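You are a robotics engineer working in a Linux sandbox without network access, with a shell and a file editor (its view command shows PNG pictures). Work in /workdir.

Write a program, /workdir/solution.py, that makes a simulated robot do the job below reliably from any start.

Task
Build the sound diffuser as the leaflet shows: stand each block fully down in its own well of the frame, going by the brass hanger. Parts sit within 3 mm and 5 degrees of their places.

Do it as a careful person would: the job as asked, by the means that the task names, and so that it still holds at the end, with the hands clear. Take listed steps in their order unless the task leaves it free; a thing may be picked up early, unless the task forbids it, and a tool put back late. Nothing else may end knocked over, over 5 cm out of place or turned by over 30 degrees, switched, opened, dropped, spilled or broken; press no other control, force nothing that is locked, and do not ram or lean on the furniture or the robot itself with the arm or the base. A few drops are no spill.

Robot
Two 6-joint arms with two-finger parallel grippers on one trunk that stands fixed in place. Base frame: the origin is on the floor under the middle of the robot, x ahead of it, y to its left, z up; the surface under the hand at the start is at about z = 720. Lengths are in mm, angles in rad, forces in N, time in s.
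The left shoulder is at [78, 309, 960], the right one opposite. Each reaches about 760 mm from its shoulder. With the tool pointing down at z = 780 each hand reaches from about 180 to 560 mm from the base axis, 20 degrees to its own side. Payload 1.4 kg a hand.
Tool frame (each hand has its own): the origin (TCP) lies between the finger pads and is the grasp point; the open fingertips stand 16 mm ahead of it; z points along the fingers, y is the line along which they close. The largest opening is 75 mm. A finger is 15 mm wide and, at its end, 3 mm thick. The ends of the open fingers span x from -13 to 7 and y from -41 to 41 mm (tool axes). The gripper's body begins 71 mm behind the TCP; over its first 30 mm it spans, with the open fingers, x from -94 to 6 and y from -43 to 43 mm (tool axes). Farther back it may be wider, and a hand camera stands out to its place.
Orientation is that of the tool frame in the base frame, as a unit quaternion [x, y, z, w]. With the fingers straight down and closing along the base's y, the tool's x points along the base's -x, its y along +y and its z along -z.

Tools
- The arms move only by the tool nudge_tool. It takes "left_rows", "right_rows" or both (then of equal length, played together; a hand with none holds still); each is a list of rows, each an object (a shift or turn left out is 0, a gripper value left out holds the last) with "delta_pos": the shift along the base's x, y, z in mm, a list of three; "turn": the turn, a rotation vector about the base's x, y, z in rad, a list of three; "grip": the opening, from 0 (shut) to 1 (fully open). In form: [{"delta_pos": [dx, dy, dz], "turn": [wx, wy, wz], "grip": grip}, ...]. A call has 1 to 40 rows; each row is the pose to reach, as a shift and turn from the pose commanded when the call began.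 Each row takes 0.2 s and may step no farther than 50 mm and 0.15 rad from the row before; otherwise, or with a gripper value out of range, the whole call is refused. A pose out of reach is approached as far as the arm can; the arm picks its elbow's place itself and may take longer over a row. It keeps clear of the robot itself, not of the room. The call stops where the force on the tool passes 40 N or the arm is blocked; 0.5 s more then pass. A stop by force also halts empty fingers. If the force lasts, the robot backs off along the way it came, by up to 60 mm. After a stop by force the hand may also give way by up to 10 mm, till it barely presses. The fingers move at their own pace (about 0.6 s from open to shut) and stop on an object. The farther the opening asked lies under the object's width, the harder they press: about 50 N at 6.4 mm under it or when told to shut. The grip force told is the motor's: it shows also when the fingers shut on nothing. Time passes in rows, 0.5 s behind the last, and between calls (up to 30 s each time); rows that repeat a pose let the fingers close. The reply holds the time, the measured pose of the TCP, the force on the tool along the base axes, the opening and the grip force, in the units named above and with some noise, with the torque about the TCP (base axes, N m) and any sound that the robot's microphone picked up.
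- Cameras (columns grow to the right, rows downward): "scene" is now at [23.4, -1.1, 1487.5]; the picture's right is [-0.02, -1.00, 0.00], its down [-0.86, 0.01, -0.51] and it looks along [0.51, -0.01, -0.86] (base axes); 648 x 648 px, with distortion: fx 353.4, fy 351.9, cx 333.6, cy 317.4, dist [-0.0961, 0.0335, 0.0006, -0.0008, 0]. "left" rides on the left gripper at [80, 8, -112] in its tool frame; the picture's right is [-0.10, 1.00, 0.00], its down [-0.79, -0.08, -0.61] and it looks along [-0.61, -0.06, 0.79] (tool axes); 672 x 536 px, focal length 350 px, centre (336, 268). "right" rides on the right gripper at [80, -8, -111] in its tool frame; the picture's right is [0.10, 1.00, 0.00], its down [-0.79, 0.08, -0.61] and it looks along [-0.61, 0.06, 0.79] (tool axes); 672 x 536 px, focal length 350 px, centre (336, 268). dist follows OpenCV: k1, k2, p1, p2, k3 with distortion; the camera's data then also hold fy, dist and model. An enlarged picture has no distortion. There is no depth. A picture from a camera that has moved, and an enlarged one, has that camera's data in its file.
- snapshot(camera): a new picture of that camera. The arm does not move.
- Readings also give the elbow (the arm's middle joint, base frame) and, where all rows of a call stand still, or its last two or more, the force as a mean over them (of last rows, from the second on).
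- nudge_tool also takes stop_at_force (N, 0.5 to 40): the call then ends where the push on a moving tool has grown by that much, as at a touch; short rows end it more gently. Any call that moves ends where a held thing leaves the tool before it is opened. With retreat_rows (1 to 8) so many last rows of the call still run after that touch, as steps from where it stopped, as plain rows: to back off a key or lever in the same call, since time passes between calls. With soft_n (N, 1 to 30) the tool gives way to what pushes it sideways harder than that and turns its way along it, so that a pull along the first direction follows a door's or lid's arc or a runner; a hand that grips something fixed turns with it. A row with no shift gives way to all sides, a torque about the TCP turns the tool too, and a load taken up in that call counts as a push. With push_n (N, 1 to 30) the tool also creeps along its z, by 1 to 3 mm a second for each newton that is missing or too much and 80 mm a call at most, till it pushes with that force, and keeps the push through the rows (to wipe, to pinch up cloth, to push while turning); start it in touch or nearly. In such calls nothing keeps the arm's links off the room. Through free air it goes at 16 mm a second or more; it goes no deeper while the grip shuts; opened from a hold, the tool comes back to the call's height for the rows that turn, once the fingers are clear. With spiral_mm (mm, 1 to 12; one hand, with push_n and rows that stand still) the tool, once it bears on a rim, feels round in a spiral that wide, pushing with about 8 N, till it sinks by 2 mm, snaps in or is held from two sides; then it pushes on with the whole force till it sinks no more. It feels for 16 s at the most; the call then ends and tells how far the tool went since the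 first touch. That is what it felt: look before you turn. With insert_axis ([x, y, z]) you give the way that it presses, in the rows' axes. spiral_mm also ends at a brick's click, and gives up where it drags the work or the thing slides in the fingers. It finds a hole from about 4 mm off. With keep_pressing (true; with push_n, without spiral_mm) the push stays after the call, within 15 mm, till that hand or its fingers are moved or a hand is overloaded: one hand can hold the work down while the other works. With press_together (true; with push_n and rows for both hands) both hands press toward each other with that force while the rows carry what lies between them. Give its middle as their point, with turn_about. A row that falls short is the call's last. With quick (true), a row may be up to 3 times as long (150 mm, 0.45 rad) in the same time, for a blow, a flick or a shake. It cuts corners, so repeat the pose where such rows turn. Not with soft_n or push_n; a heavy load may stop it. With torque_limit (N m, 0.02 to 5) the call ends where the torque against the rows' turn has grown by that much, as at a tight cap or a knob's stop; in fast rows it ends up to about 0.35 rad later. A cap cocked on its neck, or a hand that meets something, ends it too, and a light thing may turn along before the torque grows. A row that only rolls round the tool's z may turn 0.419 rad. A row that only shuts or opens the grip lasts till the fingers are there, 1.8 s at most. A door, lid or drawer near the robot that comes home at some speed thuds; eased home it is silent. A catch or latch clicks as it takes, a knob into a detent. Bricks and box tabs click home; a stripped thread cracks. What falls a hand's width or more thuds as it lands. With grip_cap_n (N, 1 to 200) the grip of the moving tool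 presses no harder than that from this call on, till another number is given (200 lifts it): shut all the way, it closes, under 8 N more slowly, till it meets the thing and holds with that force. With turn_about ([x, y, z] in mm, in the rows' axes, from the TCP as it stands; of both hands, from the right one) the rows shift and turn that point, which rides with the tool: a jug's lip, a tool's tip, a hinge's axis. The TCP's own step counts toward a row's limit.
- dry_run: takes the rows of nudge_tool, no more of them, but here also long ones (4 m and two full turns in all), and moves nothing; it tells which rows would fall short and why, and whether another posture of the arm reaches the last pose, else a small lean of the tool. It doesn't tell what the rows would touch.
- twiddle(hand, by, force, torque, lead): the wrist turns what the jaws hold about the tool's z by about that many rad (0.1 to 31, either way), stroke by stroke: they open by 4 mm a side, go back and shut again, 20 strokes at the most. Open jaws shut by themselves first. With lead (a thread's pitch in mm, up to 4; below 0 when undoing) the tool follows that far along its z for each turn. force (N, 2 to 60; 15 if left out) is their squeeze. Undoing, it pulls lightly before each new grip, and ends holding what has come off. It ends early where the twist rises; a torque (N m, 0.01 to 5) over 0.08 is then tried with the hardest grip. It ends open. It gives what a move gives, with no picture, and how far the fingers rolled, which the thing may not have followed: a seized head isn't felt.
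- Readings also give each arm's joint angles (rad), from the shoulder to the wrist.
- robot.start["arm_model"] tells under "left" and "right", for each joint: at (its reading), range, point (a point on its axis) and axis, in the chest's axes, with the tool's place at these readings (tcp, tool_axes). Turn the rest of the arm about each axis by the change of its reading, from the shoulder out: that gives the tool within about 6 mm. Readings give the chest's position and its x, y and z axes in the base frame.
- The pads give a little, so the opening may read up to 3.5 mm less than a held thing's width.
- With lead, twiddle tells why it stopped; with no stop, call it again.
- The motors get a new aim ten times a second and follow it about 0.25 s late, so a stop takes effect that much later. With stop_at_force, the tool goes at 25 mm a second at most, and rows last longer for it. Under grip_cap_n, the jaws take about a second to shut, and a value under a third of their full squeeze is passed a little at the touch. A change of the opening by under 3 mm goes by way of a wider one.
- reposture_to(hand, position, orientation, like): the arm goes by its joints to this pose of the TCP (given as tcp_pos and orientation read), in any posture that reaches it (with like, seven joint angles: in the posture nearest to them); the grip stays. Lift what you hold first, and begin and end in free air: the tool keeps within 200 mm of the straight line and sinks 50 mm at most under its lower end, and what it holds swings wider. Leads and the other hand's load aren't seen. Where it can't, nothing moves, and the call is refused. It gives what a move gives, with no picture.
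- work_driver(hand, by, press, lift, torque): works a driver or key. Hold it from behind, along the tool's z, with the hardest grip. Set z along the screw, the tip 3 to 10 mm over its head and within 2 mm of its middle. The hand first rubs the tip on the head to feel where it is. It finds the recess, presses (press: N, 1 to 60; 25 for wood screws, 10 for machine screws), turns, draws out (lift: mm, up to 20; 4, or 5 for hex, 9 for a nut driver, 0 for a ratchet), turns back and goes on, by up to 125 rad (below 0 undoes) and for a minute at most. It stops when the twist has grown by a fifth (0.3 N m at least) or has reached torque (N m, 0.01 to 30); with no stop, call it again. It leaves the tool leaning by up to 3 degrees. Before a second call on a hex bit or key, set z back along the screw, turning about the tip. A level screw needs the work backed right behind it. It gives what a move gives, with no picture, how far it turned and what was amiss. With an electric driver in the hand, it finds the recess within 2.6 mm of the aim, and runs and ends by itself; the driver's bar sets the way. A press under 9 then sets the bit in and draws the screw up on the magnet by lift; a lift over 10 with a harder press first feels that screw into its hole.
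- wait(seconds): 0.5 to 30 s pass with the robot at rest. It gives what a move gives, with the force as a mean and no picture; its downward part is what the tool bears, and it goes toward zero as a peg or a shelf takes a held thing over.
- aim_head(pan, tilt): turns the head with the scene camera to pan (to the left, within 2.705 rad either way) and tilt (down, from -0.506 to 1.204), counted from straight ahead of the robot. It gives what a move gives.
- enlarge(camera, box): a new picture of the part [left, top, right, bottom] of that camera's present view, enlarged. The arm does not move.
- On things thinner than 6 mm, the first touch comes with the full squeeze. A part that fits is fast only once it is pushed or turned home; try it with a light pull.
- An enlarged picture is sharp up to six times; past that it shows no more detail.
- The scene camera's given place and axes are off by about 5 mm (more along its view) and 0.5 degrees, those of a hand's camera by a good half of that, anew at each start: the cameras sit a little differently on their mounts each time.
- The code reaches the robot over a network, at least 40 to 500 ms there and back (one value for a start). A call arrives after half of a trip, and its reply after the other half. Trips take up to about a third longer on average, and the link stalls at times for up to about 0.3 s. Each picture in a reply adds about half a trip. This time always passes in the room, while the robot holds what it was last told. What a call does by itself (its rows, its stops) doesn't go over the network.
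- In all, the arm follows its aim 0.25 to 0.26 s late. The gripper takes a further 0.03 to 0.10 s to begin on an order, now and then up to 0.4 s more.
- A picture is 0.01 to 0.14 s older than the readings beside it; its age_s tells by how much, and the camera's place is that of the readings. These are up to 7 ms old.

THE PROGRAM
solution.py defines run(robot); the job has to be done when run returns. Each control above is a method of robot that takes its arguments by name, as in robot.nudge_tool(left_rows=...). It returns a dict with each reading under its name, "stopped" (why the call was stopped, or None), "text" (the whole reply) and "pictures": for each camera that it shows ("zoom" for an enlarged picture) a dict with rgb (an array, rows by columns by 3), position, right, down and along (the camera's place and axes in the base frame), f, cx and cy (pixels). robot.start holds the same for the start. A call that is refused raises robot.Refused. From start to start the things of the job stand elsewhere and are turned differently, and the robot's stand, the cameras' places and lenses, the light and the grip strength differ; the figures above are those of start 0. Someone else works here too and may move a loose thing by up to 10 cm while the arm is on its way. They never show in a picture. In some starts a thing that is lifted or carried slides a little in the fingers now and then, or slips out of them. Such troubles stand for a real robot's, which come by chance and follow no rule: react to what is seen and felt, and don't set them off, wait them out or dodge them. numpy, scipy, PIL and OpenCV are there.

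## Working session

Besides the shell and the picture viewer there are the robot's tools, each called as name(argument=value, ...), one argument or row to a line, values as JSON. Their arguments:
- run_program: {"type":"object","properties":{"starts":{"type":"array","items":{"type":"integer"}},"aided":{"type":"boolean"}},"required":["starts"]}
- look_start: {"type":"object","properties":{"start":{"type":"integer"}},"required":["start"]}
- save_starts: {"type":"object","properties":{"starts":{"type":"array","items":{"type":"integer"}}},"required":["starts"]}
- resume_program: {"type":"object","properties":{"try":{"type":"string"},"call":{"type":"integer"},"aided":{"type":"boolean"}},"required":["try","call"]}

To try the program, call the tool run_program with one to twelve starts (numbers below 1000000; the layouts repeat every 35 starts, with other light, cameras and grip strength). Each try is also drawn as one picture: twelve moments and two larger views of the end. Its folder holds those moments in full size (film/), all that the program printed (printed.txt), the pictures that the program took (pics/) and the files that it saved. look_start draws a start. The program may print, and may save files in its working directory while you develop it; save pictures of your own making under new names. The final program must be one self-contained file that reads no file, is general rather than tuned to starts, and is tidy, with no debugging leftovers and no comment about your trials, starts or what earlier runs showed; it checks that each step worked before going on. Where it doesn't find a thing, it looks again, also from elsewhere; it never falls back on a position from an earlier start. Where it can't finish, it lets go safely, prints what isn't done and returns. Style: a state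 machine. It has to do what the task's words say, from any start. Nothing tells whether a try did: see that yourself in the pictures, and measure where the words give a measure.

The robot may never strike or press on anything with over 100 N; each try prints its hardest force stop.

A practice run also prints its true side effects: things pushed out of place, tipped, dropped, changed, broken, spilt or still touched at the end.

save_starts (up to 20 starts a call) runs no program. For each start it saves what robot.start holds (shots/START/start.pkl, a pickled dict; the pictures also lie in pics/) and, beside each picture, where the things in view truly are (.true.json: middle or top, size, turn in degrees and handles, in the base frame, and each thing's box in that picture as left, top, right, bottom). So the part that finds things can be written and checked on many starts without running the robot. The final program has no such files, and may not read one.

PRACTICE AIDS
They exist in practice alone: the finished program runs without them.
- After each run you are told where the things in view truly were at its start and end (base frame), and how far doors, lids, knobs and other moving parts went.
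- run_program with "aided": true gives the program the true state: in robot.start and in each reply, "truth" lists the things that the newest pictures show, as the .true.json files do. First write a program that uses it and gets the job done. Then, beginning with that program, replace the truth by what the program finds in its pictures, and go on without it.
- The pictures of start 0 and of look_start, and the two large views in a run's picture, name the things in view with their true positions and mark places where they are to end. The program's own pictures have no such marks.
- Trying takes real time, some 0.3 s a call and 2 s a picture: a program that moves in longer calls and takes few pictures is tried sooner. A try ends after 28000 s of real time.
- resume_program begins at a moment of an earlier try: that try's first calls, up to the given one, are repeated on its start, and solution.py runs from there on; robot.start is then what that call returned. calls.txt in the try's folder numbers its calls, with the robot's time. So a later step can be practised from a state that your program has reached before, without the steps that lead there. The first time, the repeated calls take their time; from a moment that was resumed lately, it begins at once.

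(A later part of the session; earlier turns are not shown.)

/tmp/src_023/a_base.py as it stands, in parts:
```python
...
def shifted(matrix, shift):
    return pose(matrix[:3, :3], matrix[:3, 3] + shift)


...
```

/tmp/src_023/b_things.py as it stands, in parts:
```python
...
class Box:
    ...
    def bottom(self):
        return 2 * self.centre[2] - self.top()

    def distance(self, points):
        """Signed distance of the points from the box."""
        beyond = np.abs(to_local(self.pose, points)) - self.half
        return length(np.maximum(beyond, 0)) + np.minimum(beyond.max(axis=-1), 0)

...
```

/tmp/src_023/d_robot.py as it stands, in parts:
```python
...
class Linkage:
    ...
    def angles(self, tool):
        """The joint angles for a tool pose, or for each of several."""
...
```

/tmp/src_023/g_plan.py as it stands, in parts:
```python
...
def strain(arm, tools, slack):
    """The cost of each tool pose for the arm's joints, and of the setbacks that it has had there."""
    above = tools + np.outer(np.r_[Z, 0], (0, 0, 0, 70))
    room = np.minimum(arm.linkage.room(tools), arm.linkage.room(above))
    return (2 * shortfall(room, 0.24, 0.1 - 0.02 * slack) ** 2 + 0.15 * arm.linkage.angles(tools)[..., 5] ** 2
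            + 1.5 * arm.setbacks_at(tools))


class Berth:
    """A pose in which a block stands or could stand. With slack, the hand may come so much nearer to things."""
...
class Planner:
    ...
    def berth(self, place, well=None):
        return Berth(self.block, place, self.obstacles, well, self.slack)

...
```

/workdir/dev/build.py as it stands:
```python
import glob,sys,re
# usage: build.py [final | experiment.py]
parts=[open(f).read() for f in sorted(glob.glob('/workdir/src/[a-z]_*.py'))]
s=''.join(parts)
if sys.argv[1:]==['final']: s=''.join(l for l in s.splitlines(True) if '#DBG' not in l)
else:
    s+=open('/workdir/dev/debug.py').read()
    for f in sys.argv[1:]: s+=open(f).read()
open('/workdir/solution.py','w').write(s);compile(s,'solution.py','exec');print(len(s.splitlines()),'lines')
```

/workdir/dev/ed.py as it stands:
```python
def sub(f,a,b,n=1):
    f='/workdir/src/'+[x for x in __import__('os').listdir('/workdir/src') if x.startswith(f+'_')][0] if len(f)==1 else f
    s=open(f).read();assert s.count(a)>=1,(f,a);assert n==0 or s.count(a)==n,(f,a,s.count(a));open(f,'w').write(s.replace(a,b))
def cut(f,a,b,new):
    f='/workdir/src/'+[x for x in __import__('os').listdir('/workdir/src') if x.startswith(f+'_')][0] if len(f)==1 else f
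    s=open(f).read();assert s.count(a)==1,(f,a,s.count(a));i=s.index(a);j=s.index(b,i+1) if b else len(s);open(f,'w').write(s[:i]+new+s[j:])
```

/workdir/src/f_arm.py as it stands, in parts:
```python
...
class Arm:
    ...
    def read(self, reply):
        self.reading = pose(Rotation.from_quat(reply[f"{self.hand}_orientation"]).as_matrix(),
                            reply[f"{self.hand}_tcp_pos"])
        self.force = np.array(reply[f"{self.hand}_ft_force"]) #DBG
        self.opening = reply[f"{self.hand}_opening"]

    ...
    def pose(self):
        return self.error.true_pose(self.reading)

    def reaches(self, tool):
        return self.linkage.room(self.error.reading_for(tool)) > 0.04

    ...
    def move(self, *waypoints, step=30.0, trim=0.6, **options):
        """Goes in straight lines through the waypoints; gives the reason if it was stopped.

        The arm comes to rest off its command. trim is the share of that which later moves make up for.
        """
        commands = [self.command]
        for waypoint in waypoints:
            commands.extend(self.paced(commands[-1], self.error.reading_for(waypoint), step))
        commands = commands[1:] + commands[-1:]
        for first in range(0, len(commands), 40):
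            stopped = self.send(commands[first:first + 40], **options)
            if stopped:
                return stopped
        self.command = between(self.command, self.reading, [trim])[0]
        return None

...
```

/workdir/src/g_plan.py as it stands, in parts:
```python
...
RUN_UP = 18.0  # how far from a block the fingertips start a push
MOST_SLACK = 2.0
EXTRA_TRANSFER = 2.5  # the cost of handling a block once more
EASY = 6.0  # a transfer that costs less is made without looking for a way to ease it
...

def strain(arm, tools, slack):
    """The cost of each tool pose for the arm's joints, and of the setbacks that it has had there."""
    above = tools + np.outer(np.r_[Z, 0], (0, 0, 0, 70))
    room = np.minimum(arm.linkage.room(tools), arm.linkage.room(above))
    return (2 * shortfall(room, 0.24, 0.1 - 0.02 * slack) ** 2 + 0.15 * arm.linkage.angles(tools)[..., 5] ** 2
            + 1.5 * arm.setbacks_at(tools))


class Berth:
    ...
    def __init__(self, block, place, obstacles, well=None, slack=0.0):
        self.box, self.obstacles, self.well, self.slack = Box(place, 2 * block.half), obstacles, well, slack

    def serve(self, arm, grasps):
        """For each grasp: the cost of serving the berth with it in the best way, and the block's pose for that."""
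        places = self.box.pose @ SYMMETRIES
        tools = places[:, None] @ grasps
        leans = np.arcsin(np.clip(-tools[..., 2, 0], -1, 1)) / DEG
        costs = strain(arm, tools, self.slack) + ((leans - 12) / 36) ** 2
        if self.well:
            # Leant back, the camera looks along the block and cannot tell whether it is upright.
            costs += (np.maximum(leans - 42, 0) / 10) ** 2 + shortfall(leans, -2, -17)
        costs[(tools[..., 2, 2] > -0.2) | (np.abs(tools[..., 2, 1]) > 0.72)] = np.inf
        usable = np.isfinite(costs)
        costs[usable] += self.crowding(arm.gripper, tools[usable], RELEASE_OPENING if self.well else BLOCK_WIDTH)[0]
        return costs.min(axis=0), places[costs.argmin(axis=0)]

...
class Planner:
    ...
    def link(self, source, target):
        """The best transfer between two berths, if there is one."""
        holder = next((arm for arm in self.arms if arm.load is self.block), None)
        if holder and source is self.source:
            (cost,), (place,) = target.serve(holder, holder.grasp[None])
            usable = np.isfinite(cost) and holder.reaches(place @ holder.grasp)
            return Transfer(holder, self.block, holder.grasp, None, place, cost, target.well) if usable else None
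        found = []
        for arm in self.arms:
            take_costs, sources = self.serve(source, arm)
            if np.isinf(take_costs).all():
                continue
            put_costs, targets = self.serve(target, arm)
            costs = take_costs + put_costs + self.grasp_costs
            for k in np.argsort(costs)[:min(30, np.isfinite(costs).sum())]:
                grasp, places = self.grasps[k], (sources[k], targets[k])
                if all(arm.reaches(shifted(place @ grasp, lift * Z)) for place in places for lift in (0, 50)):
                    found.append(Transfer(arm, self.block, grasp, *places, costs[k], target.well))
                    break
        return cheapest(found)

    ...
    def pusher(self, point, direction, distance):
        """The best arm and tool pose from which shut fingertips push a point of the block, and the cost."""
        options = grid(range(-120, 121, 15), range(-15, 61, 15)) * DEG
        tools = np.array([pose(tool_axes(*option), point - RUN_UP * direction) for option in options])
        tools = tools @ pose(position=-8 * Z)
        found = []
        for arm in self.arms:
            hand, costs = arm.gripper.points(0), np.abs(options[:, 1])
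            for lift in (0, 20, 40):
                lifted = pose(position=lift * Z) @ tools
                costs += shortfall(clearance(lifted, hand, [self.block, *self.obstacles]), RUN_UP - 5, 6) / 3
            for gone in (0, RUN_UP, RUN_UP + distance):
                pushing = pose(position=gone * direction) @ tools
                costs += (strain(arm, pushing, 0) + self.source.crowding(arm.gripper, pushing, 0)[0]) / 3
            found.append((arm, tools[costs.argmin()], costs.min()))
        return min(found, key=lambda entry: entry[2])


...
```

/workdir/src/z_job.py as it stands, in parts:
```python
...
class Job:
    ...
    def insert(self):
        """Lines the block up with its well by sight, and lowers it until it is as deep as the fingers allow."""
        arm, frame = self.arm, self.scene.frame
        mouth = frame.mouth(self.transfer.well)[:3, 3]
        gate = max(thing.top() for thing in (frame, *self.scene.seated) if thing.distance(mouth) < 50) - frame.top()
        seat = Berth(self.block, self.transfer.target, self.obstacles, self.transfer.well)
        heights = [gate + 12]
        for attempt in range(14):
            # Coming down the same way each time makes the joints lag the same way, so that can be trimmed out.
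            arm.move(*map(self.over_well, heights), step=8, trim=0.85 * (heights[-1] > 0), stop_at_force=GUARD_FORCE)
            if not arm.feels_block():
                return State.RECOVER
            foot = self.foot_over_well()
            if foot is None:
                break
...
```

```bash
cd /workdir && time python3 dev/c4.py 023 017 2>&1 | cut -c1-220; sed -n 110,157p src/d_robot.py; cat dev/t11.py dev/both.sh
```

```text
0 0.6 9 [ 6.67 39.44 47.7 ]
0.6 0.7 12 [ 5.5  32.89 64.13]
0.7 0.75 29 [2.29 4.12 7.08]
0.75 0.8 38 [ 1.92  5.33 14.05]
0.8 0.85 48 [1.61 3.13 8.08]
0.85 0.9 54 [ 1.87  3.42 16.81]
0.9 1 105 [1.52 3.01 4.12]
1 1.2 319 [1.27 2.14 4.92]
1.2 1.5 165 [1.18 1.94 3.81]
1.5 3 118 [1.22 2.03 4.99]
017_start44 35 CARRY [0.46 1.16 0.67 0.79 1.84 0.31] [-11.11  -5.17 -26.85] [ 6.8  3.7 -2. ] [ 1.   0.6 -6.6 -0.5  1.   1. ]
023_start114 41 CARRY [0.47 1.16 0.66 0.79 1.86 0.31] [-14.05  -5.93 -29.57] [ 7.8  4.4 -2.2] [ 3.6  1.2 -6.4 -0.8  0.9  0.5]
023_start114 43 CARRY [0.47 1.09 0.7  0.8  1.85 0.32] [ -2.98  -3.3  -11.41] [0.6 0.8 1. ] [ 1.2  3.4  4.8  0.5 -0.3  1. ]
023_start114 44 INSERT [0.47 1.1  0.88 0.67 1.86 0.32] [11.48  5.17 11.14] [-2.  -1.2  0.6] [-5.8 -2.3 -1.  -0.1  1.1  0.3]
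023_start114 45 INSERT [0.48 1.13 0.79 0.71 1.88 0.33] [13.14  4.    2.98] [ 0.1 -0.9  1. ] [ 2.8  1.2 -0.2  0.1 -0.1  0.2]
023_start114 46 INSERT [0.48 1.15 0.88 0.61 1.88 0.34] [13.14  4.79  2.89] [0.1 0.1 1.5] [-0.6 -0.3  0.7 -0.1  0.2  0. ]
023_start114 108 INSERT [0.56 1.17 0.48 0.93 1.96 0.37] [ -7.18  -7.44 -35.92] [ 5.3  3.8 -1.3] [ -5.6  -3.4 -11.7  -1.2   2.1   0.3]
023_start191 119 INSERT [0.8  1.18 0.4  0.99 2.15 0.56] [ -7.92   8.12 -30.68] [ 4.9 -5.5 -1.7] [-2.9  1.9 -7.7  1.2  1.1  0.1]
023_start253 115 INSERT [0.71 1.2  0.29 1.1  2.1  0.61] [-15.63  16.37 -41.98] [ 2.  -1.7 -1.8] [-3.9  3.9 -0.6  0.2 -0.   0.1]
        roll = np.arctan2(flat[..., 0].imag, flat[..., 1].imag)
        out, up = np.hypot(x, y) - SHOULDER_OFFSET - WRIST_LINK * np.cos(pitch), z + WRIST_LINK * np.sin(pitch)
        lift = np.arctan2(out, up) - corner_angle(UPPER_ARM, np.hypot(out, up), FOREARM)
        bend = np.pi + FOREARM_BEND - corner_angle(UPPER_ARM, FOREARM, np.hypot(out, up))
        return np.stack([-self.side * azimuth, lift, bend, pitch - lift - bend + np.pi / 2,
                         np.pi / 2 + self.side * swivel, -self.side * roll], axis=-1)

    def room(self, tool):
        """The least angle that a joint has left at a tool pose; a nearly straight elbow counts as an end."""
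        angles = self.angles(tool)
        to_ends = np.minimum(angles - self.limits[:, 0], self.limits[:, 1] - angles).min(axis=-1)
        return np.minimum(to_ends, 0.6 * (angles[..., 2] - FOREARM_BEND) - 0.23)

    def solve(self, tool):
        """The joint angles for a tool pose, with a point and the axis of each joint."""
        angles = self.angles(tool)
        out, across, _ = turned(-self.side * angles[0] * Z).T
        wrist_link = turned(angles[1:4].sum() * across) @ Z
        shoulder, wrist = self.base + SHOULDER_OFFSET * out, to_world(tool, WRIST_IN_TOOL)
        points = [self.base, shoulder, shoulder + UPPER_ARM * turned(angles[1] * across) @ Z,
                  wrist - WRIST_LINK * wrist_link, wrist, wrist]
        axes = [-self.side * Z, *[across] * 3, self.side * np.cross(wrist_link, across), -self.side * tool[:3, 2]]
        return angles, np.array(points), np.array(axes)

    def jacobian(self, tool):
        """The twist of the tool for each joint, as columns."""
        _, points, axes = self.solve(tool)
        return np.c_[np.cross(points, axes), axes].T


def find_mount(picture, mount, opening):
    """Corrects a hand camera's pose in its tool frame by where it sees the fingers; None if it cannot tell."""
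    tips = Fingertips(opening)
    picture.pose, picture.dim = mount, np.zeros_like(picture.dim)
    light = picture.rgb.mean(axis=2)
    top = int(picture.project(tips.points)[:, 1].min())
    backdrop = np.median(light[max(top - 80, 0):max(top - 20, 10)])
    best = None, 0.75
    for level in (0.55, 0.7, 0.85):
        picture.pose, picture.smoothed = mount, {}
        picture.shares["dark"] = np.clip(0.5 + 6 * (level - light / backdrop), 0, 1)
        fit = Fit([picture], [tips], [([picture], twists(picture.centre, (mount[:3, :3] * (4, 4, 6)).T))])
        fit.search([tips])
        fit.refine()
        share = Evidence(picture, tips, [tips]).share
        if share > best[1]:
            best = picture.pose, share
    return best[0]
exec(open('/workdir/dev/util.py').read())
import json
class R: pass
def load(s):
    r=R();r.start=pickle.load(open(f'/workdir/shots/{s}/start.pkl','rb'))
    if s in S: tr=pickle.load(open(f'/workdir/runs/005_start{s}/log.pkl','rb'))['truth']
    else:
        tr={}
        for f in glob.glob(f'/workdir/shots/{s}/pics/*.true.json'):
            for t in json.load(open(f))['things']: tr[t['name'],tuple(t['centre'])]=t
        tr=list(tr.values())
    th=from_truth(tr);sc=Scene();sc.frame=next((t for t in th if t.colour=='wood'),None);sc.blocks=[t for t in th if t.colour!='wood'];sc.bare_spots=bare
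    return [Arm(r,h) for h in SIDE],sc
PLAN={(-1, -1): 'brown', (-1, 0): 'red', (-1, 1): 'yellow', (0, -1): 'yellow', (0, 0): 'blue', (0, 1): 'brown', (1, -1): 'blue', (1, 0): 'yellow', (1, 1): 'red'}
bare=grid(spaced(290,390,10),spaced(-450,450,10),[TABLE_Z])
def desc(t):
    g=t.grasp;return '%s%s%s(l%d d%d x%d c%.1f)'%(t.block.colour[:2],t.arm.hand[0].upper(),'' if t.well else '>' if t.push is None else 'PUSH',round(np.arcsin(-g[2,0])/DEG),t.block.half[2]-g[2,3],g[0,3],t.cost)
def play(arms,sc,n=25):
    out=[]
    for it in range(n):
        wells=sorted((w for w in WELLS if not sc.block_in(w) or sc.block_in(w).colour!=PLAN[w]),key=lambda w:(BLOCK_HEIGHT[PLAN[w]],-sc.frame.mouth(w)[0,3]))
        if not wells:break
        col=PLAN[wells[0]];mov=[b for b in sc.blocks if not b.well or b.well in wells]
        t=next_transfer(arms,sc,[w for w in wells if PLAN[w]==col],[b for b in mov if b.colour==col],mov)
        if not t: out.append(col+' FAIL');break
        out.append(desc(t));t.block.pose=t.target;t.block.well=t.well
    return ' '.join(out)
if MAIN if 'MAIN' in dir() else True:
  for s in [int(a) for a in sys.argv[1:]]:
    arms,sc=load(s);t0=time.time()
    if not sc.frame or len(sc.blocks)<9: print(s,'incomplete');continue
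    out=play(arms,sc)
    print(s,'%.0fs'%(time.time()-t0),out,flush=True)
export OMP_NUM_THREADS=1 OPENBLAS_NUM_THREADS=1; (python3 $1 0 1 2 3 4 5 6 7 8 9 > /tmp/a.txt 2>&1 &  python3 $1 10 11 12 13 14 15 16 17 18 19 > /tmp/b.txt 2>&1; wait); tail -n 12 /tmp/a.txt; grep -q Traceback /tmp/a.txt || tail -n 12 /tmp/b.txt
real	0m28.777s
user	0m28.379s
sys	0m0.332s
```

```bash
cd /workdir && python3 dev/build.py && bash dev/both.sh dev/t11.py > /tmp/t11_before.txt; cat > /tmp/e1.py <<'EOF'
exec(open('/workdir/dev/ed.py').read())
sub('g','''def strain(arm, tools, slack):
    """The cost of each tool pose for the arm's joints, and of the setbacks that it has had there."""
    above = tools + np.outer(np.r_[Z, 0], (0, 0, 0, 70))
    room = np.minimum(arm.linkage.room(tools), arm.linkage.room(above))
''','''def strain(arm, tools, slack=0.0, rise=LEAST_RISE):
    """The cost for the arm's joints of each tool pose and of rising from it, and of the setbacks had there."""
    room = np.minimum(arm.linkage.room(tools), arm.linkage.room(pose(position=rise * Z) @ tools))
''')
sub('g','''MOST_SLACK = 2.0
''','''LEAST_RISE = 70.0  # how far the hand must be able to rise from where it takes or puts a block
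MOST_SLACK = 2.0
''')
sub('g','''obstacles, well, slack

''','''obstacles, well, slack

    def rim(self):
        """The level of the highest thing that a block passes closely on its way down into this berth's well."""
        mouth = self.box.centre + (WELL_DEPTH - self.box.half[2]) * Z
        return max([mouth[2], *(thing.top() for thing in self.obstacles if thing.distance(mouth) < 50)])

''')
sub('g','''        costs = strain(arm, tools, self.slack) + ((leans - 12) / 36) ** 2
''','''        rise = max(LEAST_RISE, self.rim() + 12 - self.box.bottom() if self.well else 0)
        costs = strain(arm, tools, self.slack, rise) + ((leans - 12) / 36) ** 2
''')
sub('g','strain(arm, pushing, 0) +','strain(arm, pushing) +')
sub('z','''        arm, frame = self.arm, self.scene.frame
        mouth = frame.mouth(self.transfer.well)[:3, 3]
        gate = max(thing.top() for thing in (frame, *self.scene.seated) if thing.distance(mouth) < 50) - frame.top()
        seat = Berth(self.block, self.transfer.target, self.obstacles, self.transfer.well)
''','''        arm, seat = self.arm, Berth(self.block, self.transfer.target, self.obstacles, self.transfer.well)
        gate = seat.rim() - self.scene.frame.top()
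''')
EOF
python3 /tmp/e1.py && python3 dev/build.py && bash dev/both.sh dev/t11.py > /tmp/t11_after.txt; python3 - <<'EOF'
a=open('/tmp/t11_before.txt').read().splitlines();b=open('/tmp/t11_after.txt').read().splitlines()
import re
for x,y in zip(a,b):
    xs=re.findall(r'\w+>?\(.*?\)|FAIL',x);ys=re.findall(r'\w+>?\(.*?\)|FAIL',y)
    if xs!=ys: print(x.split()[0],[u for u in xs if u not in ys],'->',[u for u in ys if u not in xs])
print(len(a),len(b))
EOF
```

```text
2195 lines
2199 lines
0 ['blL>(l15 d20 x0 c3.9)', 'blR(l15 d8 x0 c1.4)', 'reR(l30 d20 x0 c0.6)', 'reL(l50 d20 x0 c3.1)'] -> ['blL>(l15 d20 x0 c4.0)', 'blR(l20 d8 x0 c1.5)', 'reR(l35 d20 x0 c0.8)', 'reL(l50 d20 x0 c3.5)']
1 ['blR(l20 d8 x0 c1.6)', 'reR(l35 d20 x0 c0.9)', 'reL(l45 d8 x0 c3.1)'] -> ['blR(l25 d8 x0 c1.6)', 'reR(l40 d20 x0 c1.2)', 'reL(l45 d8 x0 c3.4)']
2 ['blR(l20 d8 x0 c1.9)', 'reR(l30 d20 x0 c0.5)'] -> ['blR(l25 d5 x0 c1.9)', 'reR(l30 d20 x0 c0.7)']
3 ['yeL(l50 d20 x-9 c4.3)', 'reR(l45 d20 x0 c2.0)', 'reL(l50 d8 x-9 c5.2)'] -> ['yeL(l50 d20 x-9 c4.4)', 'reR(l45 d20 x-9 c2.6)', 'reL(l55 d8 x0 c5.8)']
4 ['blL(l50 d8 x0 c4.9)', 'reL(l50 d20 x-9 c4.2)', 'reR(l30 d20 x0 c0.5)'] -> ['blL>(l20 d20 x0 c5.1)', 'blR(l40 d8 x0 c2.5)', 'reL(l55 d20 x0 c4.9)', 'reR(l30 d20 x0 c0.6)']
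5 ['blL(l50 d8 x0 c4.2)', 'reR(l40 d20 x0 c1.7)', 'reL(l40 d20 x0 c1.3)'] -> ['blL(l50 d8 x0 c4.4)', 'reR(l45 d20 x0 c1.8)', 'reL(l40 d20 x0 c1.8)']
6 ['blR(l20 d8 x0 c1.7)'] -> ['blR(l25 d8 x0 c1.7)']
7 ['blR(l30 d5 x0 c2.3)', 'reL(l50 d8 x0 c4.5)'] -> ['blR(l30 d8 x0 c2.3)', 'reL>(l35 d20 x0 c3.4)', 'reR(l15 d20 x0 c0.0)']
8 ['reR(l30 d20 x0 c0.6)', 'reL(l50 d8 x0 c4.1)'] -> ['reR(l35 d20 x0 c0.9)', 'reL(l50 d8 x0 c4.3)']
9 ['blR(l35 d8 x0 c2.7)', 'blL(l45 d8 x0 c3.7)', 'reR(l50 d20 x0 c2.9)', 'reL(l40 d20 x0 c1.3)'] -> ['blR(l35 d8 x0 c2.8)', 'blL(l50 d8 x0 c4.2)', 'reR(l50 d20 x0 c3.0)', 'reL(l40 d20 x0 c1.4)']
11 ['blL(l40 d8 x0 c2.5)', 'reR(l40 d20 x0 c1.3)', 'reL(l30 d20 x0 c0.6)'] -> ['blL(l40 d8 x0 c2.8)', 'reR(l40 d20 x0 c1.7)', 'reL(l35 d20 x0 c0.9)']
12 ['blL>(l20 d20 x0 c4.0)', 'blR(l15 d8 x0 c1.4)', 'reL(l45 d20 x0 c2.0)'] -> ['blL>(l20 d20 x0 c4.1)', 'blR(l20 d8 x0 c1.5)', 'reL(l45 d20 x0 c2.6)']
13 ['blL>(l10 d20 x0 c4.1)', 'blR(l25 d8 x0 c1.6)', 'reR(l40 d20 x0 c1.2)', 'reR(l15 d20 x0 c0.0)'] -> ['blL>(l10 d20 x0 c4.3)', 'blR(l25 d8 x0 c1.8)', 'reR(l40 d20 x0 c1.6)', 'reR(l20 d20 x0 c0.1)']
14 ['blR(l25 d8 x0 c1.7)', 'reR(l35 d20 x0 c0.8)', 'reL(l55 d20 x0 c4.8)'] -> ['blR(l25 d8 x0 c1.8)', 'reR(l35 d20 x0 c1.0)', 'reL(l55 d20 x0 c5.2)']
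15 ['reR(l30 d20 x0 c0.6)'] -> ['reR(l35 d20 x0 c0.8)']
17 ['blL(l45 d8 x0 c3.5)', 'reR(l45 d20 x0 c1.8)'] -> ['blL(l50 d8 x0 c4.1)', 'reR(l45 d20 x0 c2.0)']
18 ['blL>(l20 d20 x0 c5.6)', 'blR(l45 d8 x0 c3.0)', 'reL(l55 d20 x-9 c5.6)'] -> ['blL>(l20 d20 x0 c5.7)', 'blR(l45 d8 x0 c3.1)', 'reL(l55 d20 x-9 c6.2)']
19 ['blL>(l35 d20 x0 c4.9)', 'blR(l20 d8 x0 c1.5)', 'reR(l35 d20 x0 c1.1)', 'reL(l50 d20 x0 c3.8)'] -> ['blL>(l35 d20 x0 c5.0)', 'blR(l25 d8 x0 c1.6)', 'reR(l40 d20 x0 c1.2)', 'reL>(l30 d20 x0 c3.1)', 'reR(l15 d20 x0 c0.0)']
20 20
```

```bash
cd /workdir && cat > /tmp/e2.py <<'EOF'
exec(open('/workdir/dev/ed.py').read())
sub('g','''        return max([mouth[2], *(thing.top() for thing in self.obstacles if thing.distance(mouth) < 50)])

''','''        return max([mouth[2], *(thing.top() for thing in self.obstacles if thing.distance(mouth) < 50)])

    def rise(self):
        """How far the hand must be able to rise from this berth."""
        return max(LEAST_RISE, self.rim() + 12 - self.box.bottom() if self.well else 0) - 15 * self.slack

''')
sub('g','''        rise = max(LEAST_RISE, self.rim() + 12 - self.box.bottom() if self.well else 0)
        costs = strain(arm, tools, self.slack, rise) +''','''        costs = strain(arm, tools, self.slack, self.rise()) +''')
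sub('g','''LEAST_RISE = 70.0  # how far the hand must be able to rise from where it takes or puts a block
''','''LEAST_RISE = 70.0
''')
sub('g','''                grasp, places = self.grasps[k], (sources[k], targets[k])
                if all(arm.reaches(shifted(place @ grasp, lift * Z)) for place in places for lift in (0, 50)):
''','''                grasp, places = self.grasps[k], (sources[k], targets[k])
                above = shifted(sources[k], (source.rise() - 20) * Z), shifted(targets[k], target.rise() * Z)
                if all(arm.reaches(place @ grasp) for place in (*places, *above)):
''')
sub('f','''        commands = commands[1:] + commands[-1:]
''','''        stretched = self.linkage.angles(commands[-1])[2] < 0.9  # then it takes longer to come to rest
        commands = commands[1:] + commands[-1:] * (4 if stretched else 1)
''')
EOF
python3 /tmp/e2.py && python3 dev/build.py && bash dev/both.sh dev/t11.py > /tmp/t11_after2.txt; python3 - <<'EOF'
a=open('/tmp/t11_after.txt').read().splitlines();b=open('/tmp/t11_after2.txt').read().splitlines()
import re
for x,y in zip(a,b):
    xs=re.findall(r'\w+>?\(.*?\)|FAIL',x);ys=re.findall(r'\w+>?\(.*?\)|FAIL',y)
    if xs!=ys: print(x.split()[0],[u for u in xs if u not in ys],'->',[u for u in ys if u not in xs])
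print(len(a),len(b))
EOF
cut -c1-260 /tmp/t11_after2.txt
```

```text
2204 lines
20 20
0 9s brL(l40 d8 x0 c2.8) brR(l40 d8 x0 c2.8) yeR(l25 d20 x0 c0.3) yeR(l40 d20 x0 c1.3) yeL(l35 d20 x0 c0.9) blR(l25 d8 x0 c2.0) blL>(l15 d20 x0 c4.0) blR(l20 d8 x0 c1.5) reR(l35 d20 x0 c0.8) reL(l50 d20 x0 c3.5)
1 8s brR(l20 d8 x0 c1.6) brR(l25 d8 x0 c1.7) yeR(l30 d20 x0 c0.5) yeR(l20 d20 x0 c0.1) yeR(l40 d20 x0 c1.3) blR(l30 d8 x0 c2.3) blL>(l10 d20 x0 c4.2) blR(l25 d8 x0 c1.6) reR(l40 d20 x0 c1.2) reL(l45 d8 x0 c3.4)
2 6s brR(l15 d8 x0 c1.4) brR(l5 d8 x0 c1.3) yeR(l25 d20 x0 c0.3) yeR(l20 d20 x0 c0.2) yeR(l30 d20 x0 c0.5) blR(l25 d5 x0 c1.9) blL>(l20 d20 x0 c4.1) blR(l15 d8 x0 c1.4) reR(l30 d20 x0 c0.7) reR(l45 d20 x0 c1.9)
3 16s brR(l45 d8 x0 c3.3) brR(l30 d8 x0 c1.9) yeR(l50 d8 x-9 c5.0) yeL>(l20 d20 x0 c3.4) yeR(l35 d20 x0 c0.8) yeL(l50 d20 x-9 c4.4) blR(l40 d8 x0 c2.5) blL>(l25 d20 x0 c4.5) blR(l25 d8 x0 c1.6) reR(l45 d20 x-9 c2.6) reL(l55 d8 x0 c5.8)
4 11s brL(l40 d8 x0 c2.4) brR(l20 d8 x0 c1.5) yeR(l45 d20 x0 c2.6) yeR(l45 d20 x0 c1.9) yeL(l30 d13 x0 c2.0) blR(l45 d8 x0 c3.1) blL>(l20 d20 x0 c5.1) blR(l40 d8 x0 c2.5) reL(l55 d20 x0 c4.9) reR(l30 d20 x0 c0.6)
5 9s brR(l30 d8 x0 c1.8) brR(l30 d8 x-9 c2.5) yeR(l35 d20 x0 c0.9) yeR(l40 d13 x0 c2.1) yeL(l30 d20 x0 c0.6) blR(l30 d8 x0 c2.6) blL(l50 d8 x0 c4.4) reR(l45 d20 x0 c1.8) reL(l40 d20 x0 c1.8)
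6 6s brR(l25 d8 x0 c1.7) brL(l35 d8 x0 c2.1) yeR(l25 d20 x0 c0.4) yeR(l30 d20 x0 c0.6) yeL(l25 d13 x0 c1.2) blR(l25 d8 x0 c1.7) blL(l40 d8 x0 c2.5) reR(l40 d20 x0 c1.3) reL(l30 d20 x0 c0.8)
7 12s brR(l25 d8 x0 c1.7) brR(l30 d5 x-9 c4.2) yeR(l30 d20 x0 c1.1) yeR(l40 d13 x0 c2.1) yeL(l40 d20 x0 c1.3) blR(l30 d8 x0 c2.3) blL>(l20 d20 x0 c4.3) blR(l25 d8 x0 c1.6) reR(l40 d20 x0 c1.2) reL>(l35 d20 x0 c3.4) reR(l15 d20 x0 c0.0)
8 9s brR(l30 d8 x0 c1.9) brR(l15 d8 x0 c1.4) yeR(l40 d8 x0 c2.6) yeR(l45 d20 x0 c1.9) yeR(l40 d8 x0 c2.8) blR(l25 d8 x0 c1.6) blL>(l20 d20 x0 c4.0) blR(l10 d8 x0 c1.4) reR(l35 d20 x0 c0.9) reL(l50 d8 x0 c4.3)
9 5s brL(l35 d8 x0 c2.2) brR(l40 d5 x0 c4.2) yeR(l40 d20 x0 c1.4) yeR(l50 d20 x0 c2.9) yeL(l35 d20 x0 c1.1) blR(l35 d8 x0 c2.8) blL(l50 d8 x0 c4.2) reR(l50 d20 x0 c3.0) reL(l40 d20 x0 c1.4)
10 9s brR(l25 d8 x0 c1.6) brR(l10 d8 x0 c1.4) yeR(l30 d8 x0 c2.0) yeR(l25 d20 x0 c0.3) yeR(l40 d13 x0 c2.3) blR(l15 d8 x0 c1.5) blL>(l15 d20 x0 c3.8) blR(l5 d8 x0 c1.3) reR(l25 d20 x0 c0.3) reL(l45 d8 x0 c3.0)
11 6s brR(l25 d8 x0 c1.7) brR(l35 d8 x0 c2.2) yeR(l30 d20 x0 c0.6) yeR(l35 d20 x0 c0.9) yeL(l20 d20 x0 c0.4) blR(l25 d8 x0 c1.7) blL(l40 d8 x0 c2.8) reR(l40 d20 x0 c1.7) reL(l35 d20 x0 c0.9)
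12 9s brR(l20 d8 x0 c1.5) brR(l25 d8 x0 c1.6) yeR(l30 d20 x0 c0.6) yeR(l35 d20 x0 c1.0) yeL(l30 d13 x0 c1.5) blR(l30 d8 x0 c2.0) blL>(l20 d20 x0 c4.1) blR(l20 d8 x0 c1.5) reR(l35 d20 x0 c0.9) reL(l45 d20 x0 c2.6)
13 9s brR(l25 d8 x0 c1.7) brR(l0 d8 x0 c2.0) yeR(l35 d20 x0 c0.9) yeR(l20 d20 x0 c0.1) yeR(l40 d20 x0 c1.4) blR(l35 d5 x0 c2.7) blL>(l10 d20 x0 c4.3) blR(l25 d8 x0 c1.8) reR(l40 d20 x0 c1.6) reL>(l35 d20 x0 c3.4) reR(l20 d20 x0 c0.1)
14 9s brR(l20 d8 x0 c1.4) brR(l5 d8 x0 c1.2) yeR(l30 d20 x0 c0.5) yeR(l50 d20 x0 c3.7) blL>(l25 d20 x0 c5.2) yeL(l35 d13 x0 c2.7) blR(l25 d8 x0 c1.8) blR(l20 d8 x0 c1.5) reR(l35 d20 x0 c1.0) reL(l55 d20 x0 c5.2)
15 4s brR(l20 d8 x0 c1.5) brR(l5 d8 x0 c1.3) yeR(l25 d20 x0 c0.3) yeR(l25 d20 x0 c0.4) yeR(l40 d20 x0 c1.3) blR(l25 d5 x0 c1.9) blR(l50 d8 x0 c4.2) reR(l35 d20 x0 c0.8) reR(l50 d20 x0 c4.4)
16 incomplete
17 3s brR(l45 d8 x0 c3.3) brR(l25 d8 x0 c1.8) yeR(l40 d20 x0 c1.2) yeR(l35 d20 x0 c1.0) yeR(l40 d20 x0 c1.2) blR(l35 d8 x0 c2.6) blL(l50 d8 x0 c4.1) reR(l45 d20 x0 c2.0) reR(l50 d20 x-9 c4.4)
18 18s brL(l45 d8 x0 c3.0) brR(l30 d5 x-9 c4.2) yeR(l50 d20 x-9 c3.8) yeR(l35 d20 x0 c0.9) yeL(l35 d13 x0 c1.6) reR>(l15 d20 x0 c6.6) blR(l50 d8 x0 c4.1) blL>(l20 d20 x0 c5.7) blR(l45 d8 x0 c3.1) reL(l55 d20 x-9 c6.2) reR(l35 d20 x0 c1.0)
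19 13s brR(l25 d8 x0 c1.6) brR(l30 d5 x0 c2.1) yeR(l30 d20 x0 c0.6) yeR(l35 d20 x0 c0.9) yeL(l35 d20 x9 c5.5) blR(l30 d8 x0 c2.2) blL>(l35 d20 x0 c5.0) blR(l25 d8 x0 c1.6) reR(l40 d20 x0 c1.2) reL>(l30 d20 x0 c3.1) reR(l15 d20 x0 c0.0)
```

run_program(
  starts=[114,191,253,44,123,108,144,49],
  aided=true,
)

```text
start 114: the program ran to its end; ended at 496 s after 302 calls; force stops 0; side effects: none; picture: runs/025_start114/film.png
truly, at the start (base frame, mm): diffuser frame middle [537.0, -53.0, 738.0], turned -90.0 degrees; red diffuser block middle [579.0, 109.0, 775.0], turned 81.0 degrees; yellow diffuser block middle [385.0, 266.0, 750.0], turned 155.0 degrees; blue diffuser block middle [542.0, 299.0, 760.0], turned 154.0 degrees; brown diffuser block middle [435.0, 146.0, 745.0], turned 175.0 degrees; blue diffuser block middle [518.0, -292.0, 765.0], turned -90.0 degrees; yellow diffuser block middle [327.0, -207.0, 750.0], turned -20.0 degrees; yellow diffuser block middle [516.0, 108.0, 755.0], turned -90.0 degrees; red diffuser block middle [487.0, -220.0, 775.0], turned -178.0 degrees; brown diffuser block middle [448.0, -286.0, 745.0], turned -105.0 degrees; square block tray middle [480.0, -254.0, 726.0], turned -90.0 degrees; long block tray middle [516.0, 146.0, 726.0], turned -90.0 degrees; white patch plug middle [716.0, -334.0, 732.0], turned -90.0 degrees
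truly, at the end (base frame, mm): diffuser frame middle [537.0, -53.0, 738.0], turned -90.0 degrees; red diffuser block middle [501.0, -53.0, 788.0], turned 90.0 degrees; yellow diffuser block middle [601.0, -53.0, 768.0], turned 90.0 degrees; blue diffuser block middle [550.0, -54.0, 778.0], turned 180.0 degrees; brown diffuser block middle [551.0, -3.0, 758.0], turned 180.0 degrees; blue diffuser block middle [601.0, -104.0, 778.0], turned 180.0 degrees; yellow diffuser block middle [501.0, -3.0, 768.0], turned -91.0 degrees; yellow diffuser block middle [550.0, -104.0, 768.0], turned -91.0 degrees; red diffuser block middle [602.0, -4.0, 788.0], turned 180.0 degrees; brown diffuser block middle [501.0, -104.0, 758.0], turned 180.0 degrees; orange t-shirt middle [648.0, 422.0, 755.0], its own corners (two of the hem, then the upper outer ends) [[653.0, 502.0, 722.0], [671.0, 427.0, 721.0], [550.0, 405.0, 721.0], [721.0, 482.0, 723.0]], the middle of its top edge [596.0, 330.0, 722.0], 17% lying open; square block tray middle [480.0, -254.0, 726.0], turned -90.0 degrees

start 191: the program ran to its end; ended at 631 s after 331 calls; force stops 0; side effects: none; picture: runs/025_start191/film.png
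truly, at the start (base frame, mm): diffuser frame middle [559.0, -89.0, 738.0], turned -91.0 degrees; red diffuser block middle [653.0, 115.0, 775.0], turned -85.0 degrees; yellow diffuser block middle [405.0, 160.0, 750.0], turned -11.0 degrees; blue diffuser block middle [573.0, 147.0, 765.0], turned -85.0 degrees; brown diffuser block middle [395.0, 51.0, 740.0], turned -177.0 degrees; blue diffuser block middle [548.0, -424.0, 760.0], turned 84.0 degrees; yellow diffuser block middle [384.0, -230.0, 750.0], turned 81.0 degrees; yellow diffuser block middle [579.0, 71.0, 755.0], turned -85.0 degrees; red diffuser block middle [550.0, -315.0, 775.0], turned -53.0 degrees; brown diffuser block middle [376.0, -367.0, 740.0], turned 146.0 degrees; long block tray middle [576.0, 109.0, 726.0], turned -85.0 degrees; square block tray middle [539.0, -302.0, 726.0], turned -91.0 degrees
truly, at the end (base frame, mm): diffuser frame middle [559.0, -89.0, 738.0], turned -91.0 degrees; red diffuser block middle [522.0, -88.0, 788.0], turned -91.0 degrees; yellow diffuser block middle [572.0, -140.0, 768.0], turned -91.0 degrees; blue diffuser block middle [572.0, -90.0, 778.0], turned 179.0 degrees; brown diffuser block middle [574.0, -39.0, 758.0], turned 179.0 degrees; blue diffuser block middle [622.0, -140.0, 778.0], turned 89.0 degrees; yellow diffuser block middle [623.0, -91.0, 768.0], turned 90.0 degrees; yellow diffuser block middle [523.0, -39.0, 768.0], turned -91.0 degrees; red diffuser block middle [624.0, -40.0, 788.0], turned -91.0 degrees; brown diffuser block middle [522.0, -139.0, 758.0], turned 89.0 degrees; square block tray middle [539.0, -302.0, 726.0], turned -91.0 degrees; orange t-shirt middle [698.0, 372.0, 755.0], its own corners (two of the hem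, then the upper outer ends) [[703.0, 452.0, 722.0], [721.0, 377.0, 721.0], [600.0, 355.0, 721.0], [771.0, 432.0, 723.0]], the middle of its top edge [646.0, 280.0, 722.0], 17% lying open

start 253: the program ran to its end; ended at 464 s after 299 calls; force stops 0; side effects: none; picture: runs/025_start253/film.png
truly, at the start (base frame, mm): diffuser frame middle [541.0, -94.0, 738.0], turned -178.0 degrees; red diffuser block middle [593.0, 96.0, 775.0], turned -90.0 degrees; yellow diffuser block middle [439.0, 134.0, 755.0], turned -90.0 degrees; blue diffuser block middle [516.0, 134.0, 765.0], turned -90.0 degrees; brown diffuser block middle [340.0, 66.0, 740.0], turned 116.0 degrees; blue diffuser block middle [545.0, -348.0, 765.0], turned 0.0 degrees; yellow diffuser block middle [332.0, -221.0, 750.0], turned 155.0 degrees; yellow diffuser block middle [516.0, 58.0, 755.0], turned -90.0 degrees; red diffuser block middle [477.0, -274.0, 775.0], turned 152.0 degrees; brown diffuser block middle [359.0, -407.0, 740.0], turned 96.0 degrees; square block tray middle [494.0, -308.0, 726.0], turned -85.0 degrees; orange t-shirt middle [648.0, 372.0, 755.0], its own corners (two of the hem, then the upper outer ends) [[653.0, 452.0, 722.0], [671.0, 377.0, 721.0], [550.0, 355.0, 721.0], [721.0, 432.0, 723.0]], the middle of its top edge [596.0, 280.0, 722.0], 17% lying open; long block tray middle [516.0, 96.0, 726.0], turned -90.0 degrees; diffuser leaflet middle [762.0, -113.0, 853.0], turned -88.0 degrees
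truly, at the end (base frame, mm): diffuser frame middle [541.0, -94.0, 738.0], turned -178.0 degrees; red diffuser block middle [540.0, -58.0, 788.0], turned -88.0 degrees; yellow diffuser block middle [545.0, -158.0, 768.0], turned -88.0 degrees; blue diffuser block middle [494.0, -160.0, 778.0], turned -178.0 degrees; brown diffuser block middle [490.0, -60.0, 758.0], turned 3.0 degrees; blue diffuser block middle [542.0, -108.0, 778.0], turned 2.0 degrees; yellow diffuser block middle [590.0, -56.0, 768.0], turned 92.0 degrees; yellow diffuser block middle [492.0, -110.0, 768.0], turned -88.0 degrees; red diffuser block middle [595.0, -156.0, 788.0], turned -178.0 degrees; brown diffuser block middle [592.0, -106.0, 758.0], turned 92.0 degrees; square block tray middle [494.0, -308.0, 726.0], turned -85.0 degrees; orange t-shirt middle [648.0, 372.0, 755.0], its own corners (two of the hem, then the upper outer ends) [[653.0, 452.0, 722.0], [671.0, 377.0, 721.0], [550.0, 355.0, 721.0], [721.0, 432.0, 723.0]], the middle of its top edge [596.0, 280.0, 722.0], 17% lying open

start 44: the program ran to its end; ended at 576 s after 343 calls; force stops 0; side effects: none; picture: runs/025_start44/film.png
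truly, at the start (base frame, mm): diffuser frame middle [537.0, -53.0, 738.0], turned -90.0 degrees; red diffuser block middle [579.0, 109.0, 775.0], turned 81.0 degrees; yellow diffuser block middle [385.0, 266.0, 750.0], turned 155.0 degrees; blue diffuser block middle [542.0, 299.0, 760.0], turned 154.0 degrees; brown diffuser block middle [435.0, 146.0, 745.0], turned 175.0 degrees; blue diffuser block middle [518.0, -292.0, 765.0], turned -90.0 degrees; yellow diffuser block middle [327.0, -207.0, 750.0], turned -20.0 degrees; yellow diffuser block middle [516.0, 108.0, 755.0], turned -90.0 degrees; red diffuser block middle [487.0, -220.0, 775.0], turned -178.0 degrees; brown diffuser block middle [448.0, -286.0, 745.0], turned -105.0 degrees; square block tray middle [480.0, -254.0, 726.0], turned -90.0 degrees; long block tray middle [516.0, 146.0, 726.0], turned -90.0 degrees
truly, at the end (base frame, mm): diffuser frame middle [537.0, -53.0, 738.0], turned -90.0 degrees; red diffuser block middle [601.0, -3.0, 788.0], turned 89.0 degrees; yellow diffuser block middle [551.0, -104.0, 768.0], turned 90.0 degrees; blue diffuser block middle [551.0, -54.0, 778.0], turned 179.0 degrees; brown diffuser block middle [550.0, -4.0, 758.0], turned 180.0 degrees; blue diffuser block middle [600.0, -104.0, 778.0], turned -1.0 degrees; yellow diffuser block middle [601.0, -54.0, 768.0], turned -90.0 degrees; yellow diffuser block middle [501.0, -3.0, 768.0], turned -90.0 degrees; red diffuser block middle [501.0, -54.0, 788.0], turned 179.0 degrees; brown diffuser block middle [501.0, -104.0, 758.0], turned 180.0 degrees; orange t-shirt middle [648.0, 422.0, 755.0], its own corners (two of the hem, then the upper outer ends) [[653.0, 502.0, 722.0], [671.0, 427.0, 721.0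], [550.0, 405.0, 721.0], [721.0, 482.0, 723.0]], the middle of its top edge [596.0, 330.0, 722.0], 17% lying open; square block tray middle [480.0, -254.0, 726.0], turned -90.0 degrees

start 123: the program ran to its end; ended at 546 s after 300 calls; force stops 0; side effects: none; picture: runs/025_start123/film.png
truly, at the start (base frame, mm): diffuser frame middle [588.0, -35.0, 738.0], turned -89.0 degrees; red diffuser block middle [643.0, 146.0, 775.0], turned -90.0 degrees; yellow diffuser block middle [374.0, 238.0, 750.0], turned 151.0 degrees; blue diffuser block middle [566.0, 184.0, 765.0], turned -90.0 degrees; brown diffuser block middle [406.0, 151.0, 740.0], turned -159.0 degrees; blue diffuser block middle [568.0, -292.0, 765.0], turned -90.0 degrees; yellow diffuser block middle [402.0, -232.0, 750.0], turned -151.0 degrees; yellow diffuser block middle [566.0, 108.0, 755.0], turned -90.0 degrees; red diffuser block middle [524.0, -225.0, 775.0], turned -168.0 degrees; brown diffuser block middle [492.0, -292.0, 745.0], turned -90.0 degrees; orange t-shirt middle [698.0, 422.0, 755.0], its own corners (two of the hem, then the upper outer ends) [[703.0, 502.0, 722.0], [721.0, 427.0, 721.0], [600.0, 405.0, 721.0], [771.0, 482.0, 723.0]], the middle of its top edge [646.0, 330.0, 722.0], 17% lying open
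truly, at the end (base frame, mm): diffuser frame middle [588.0, -35.0, 738.0], turned -89.0 degrees; red diffuser block middle [651.0, 17.0, 788.0], turned -89.0 degrees; yellow diffuser block middle [653.0, -34.0, 768.0], turned 91.0 degrees; blue diffuser block middle [602.0, -35.0, 778.0], turned -179.0 degrees; brown diffuser block middle [602.0, 16.0, 758.0], turned -179.0 degrees; blue diffuser block middle [653.0, -84.0, 778.0], turned -89.0 degrees; yellow diffuser block middle [604.0, -85.0, 768.0], turned -179.0 degrees; yellow diffuser block middle [551.0, 15.0, 768.0], turned -89.0 degrees; red diffuser block middle [552.0, -35.0, 788.0], turned -179.0 degrees; brown diffuser block middle [553.0, -86.0, 758.0], turned -179.0 degrees; orange t-shirt middle [698.0, 422.0, 755.0], its own corners (two of the hem, then the upper outer ends) [[703.0, 502.0, 722.0], [721.0, 427.0, 721.0], [600.0, 405.0, 721.0], [771.0, 482.0, 723.0]], the middle of its top edge [646.0, 330.0, 722.0], 17% lying open

start 108: the program ran to its end; ended at 676 s after 328 calls; force stops 0; side effects: none; picture: runs/025_start108/film.png
truly, at the start (base frame, mm): diffuser frame middle [594.0, -49.0, 738.0], turned -173.0 degrees; red diffuser block middle [634.0, 126.0, 775.0], turned -64.0 degrees; yellow diffuser block middle [489.0, 184.0, 755.0], turned -90.0 degrees; blue diffuser block middle [566.0, 184.0, 765.0], turned -90.0 degrees; brown diffuser block middle [458.0, 25.0, 740.0], turned 0.0 degrees; blue diffuser block middle [578.0, -430.0, 760.0], turned 143.0 degrees; yellow diffuser block middle [492.0, -216.0, 755.0], turned -90.0 degrees; yellow diffuser block middle [566.0, 108.0, 755.0], turned -90.0 degrees; red diffuser block middle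 [568.0, -216.0, 775.0], turned -90.0 degrees; brown diffuser block middle [379.0, -286.0, 740.0], turned 174.0 degrees; square block tray middle [530.0, -254.0, 726.0], turned -90.0 degrees
truly, at the end (base frame, mm): diffuser frame middle [594.0, -49.0, 738.0], turned -173.0 degrees; red diffuser block middle [590.0, -13.0, 788.0], turned -83.0 degrees; yellow diffuser block middle [602.0, -113.0, 768.0], turned -174.0 degrees; blue diffuser block middle [552.0, -119.0, 778.0], turned -173.0 degrees; brown diffuser block middle [540.0, -19.0, 758.0], turned 7.0 degrees; blue diffuser block middle [596.0, -63.0, 778.0], turned -173.0 degrees; yellow diffuser block middle [640.0, -8.0, 768.0], turned -83.0 degrees; yellow diffuser block middle [546.0, -70.0, 768.0], turned -173.0 degrees; red diffuser block middle [652.0, -107.0, 788.0], turned -83.0 degrees; brown diffuser block middle [645.0, -57.0, 758.0], turned -173.0 degrees; orange t-shirt middle [698.0, 422.0, 755.0], its own corners (two of the hem, then the upper outer ends) [[703.0, 502.0, 722.0], [721.0, 427.0, 721.0], [600.0, 405.0, 721.0], [771.0, 482.0, 723.0]], the middle of its top edge [646.0, 330.0, 722.0], 17% lying open

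start 144: the program ran to its end; ended at 473 s after 303 calls; force stops 0; side effects: none; picture: runs/025_start144/film.png
truly, at the start (base frame, mm): diffuser frame middle [568.0, -37.0, 738.0], turned -86.0 degrees; red diffuser block middle [642.0, 164.0, 775.0], turned -88.0 degrees; yellow diffuser block middle [398.0, 192.0, 750.0], turned 96.0 degrees; blue diffuser block middle [554.0, 201.0, 765.0], turned -65.0 degrees; brown diffuser block middle [489.0, 121.0, 745.0], turned -88.0 degrees; blue diffuser block middle [605.0, -447.0, 760.0], turned 113.0 degrees; yellow diffuser block middle [492.0, -216.0, 755.0], turned -90.0 degrees; yellow diffuser block middle [554.0, 121.0, 755.0], turned 177.0 degrees; red diffuser block middle [568.0, -216.0, 775.0], turned -90.0 degrees; brown diffuser block middle [349.0, -287.0, 740.0], turned -43.0 degrees
truly, at the end (base frame, mm): diffuser frame middle [568.0, -37.0, 738.0], turned -86.0 degrees; red diffuser block middle [629.0, 17.0, 788.0], turned -86.0 degrees; yellow diffuser block middle [586.0, -86.0, 768.0], turned 4.0 degrees; blue diffuser block middle [582.0, -37.0, 778.0], turned -176.0 degrees; brown diffuser block middle [578.0, 13.0, 758.0], turned -86.0 degrees; blue diffuser block middle [636.0, -83.0, 778.0], turned 94.0 degrees; yellow diffuser block middle [633.0, -32.0, 768.0], turned -86.0 degrees; yellow diffuser block middle [529.0, 11.0, 768.0], turned -176.0 degrees; red diffuser block middle [532.0, -40.0, 788.0], turned -86.0 degrees; brown diffuser block middle [535.0, -90.0, 758.0], turned 4.0 degrees; orange t-shirt middle [698.0, 422.0, 755.0], its own corners (two of the hem, then the upper outer ends) [[703.0, 502.0, 722.0], [721.0, 427.0, 721.0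], [600.0, 405.0, 721.0], [771.0, 482.0, 723.0]], the middle of its top edge [646.0, 330.0, 722.0], 17% lying open

start 49: the program ran to its end; ended at 529 s after 328 calls; force stops 0; side effects: none; picture: runs/025_start49/film.png
truly, at the start (base frame, mm): diffuser frame middle [518.0, -133.0, 738.0], turned -89.0 degrees; red diffuser block middle [656.0, 136.0, 775.0], turned 127.0 degrees; yellow diffuser block middle [500.0, 135.0, 755.0], turned -88.0 degrees; blue diffuser block middle [574.0, 123.0, 765.0], turned -179.0 degrees; brown diffuser block middle [408.0, 15.0, 740.0], turned 145.0 degrees; blue diffuser block middle [508.0, -420.0, 760.0], turned 55.0 degrees; yellow diffuser block middle [492.0, -266.0, 755.0], turned -90.0 degrees; yellow diffuser block middle [580.0, 62.0, 755.0], turned -88.0 degrees; red diffuser block middle [568.0, -266.0, 775.0], turned -90.0 degrees; brown diffuser block middle [403.0, -349.0, 740.0], turned 121.0 degrees; square block tray middle [530.0, -304.0, 726.0], turned -90.0 degrees; orange t-shirt middle [698.0, 372.0, 755.0], its own corners (two of the hem, then the upper outer ends) [[703.0, 452.0, 722.0], [721.0, 377.0, 721.0], [600.0, 355.0, 721.0], [771.0, 432.0, 723.0]], the middle of its top edge [646.0, 280.0, 722.0], 17% lying open
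truly, at the end (base frame, mm): diffuser frame middle [518.0, -133.0, 738.0], turned -89.0 degrees; red diffuser block middle [482.0, -134.0, 788.0], turned 91.0 degrees; yellow diffuser block middle [533.0, -184.0, 768.0], turned -89.0 degrees; blue diffuser block middle [583.0, -183.0, 778.0], turned 91.0 degrees; brown diffuser block middle [531.0, -84.0, 758.0], turned 91.0 degrees; blue diffuser block middle [532.0, -133.0, 778.0], turned 91.0 degrees; yellow diffuser block middle [582.0, -132.0, 768.0], turned -89.0 degrees; yellow diffuser block middle [481.0, -84.0, 768.0], turned -89.0 degrees; red diffuser block middle [582.0, -82.0, 788.0], turned -90.0 degrees; brown diffuser block middle [483.0, -185.0, 758.0], turned 91.0 degrees; square block tray middle [530.0, -304.0, 726.0], turned -90.0 degrees
```

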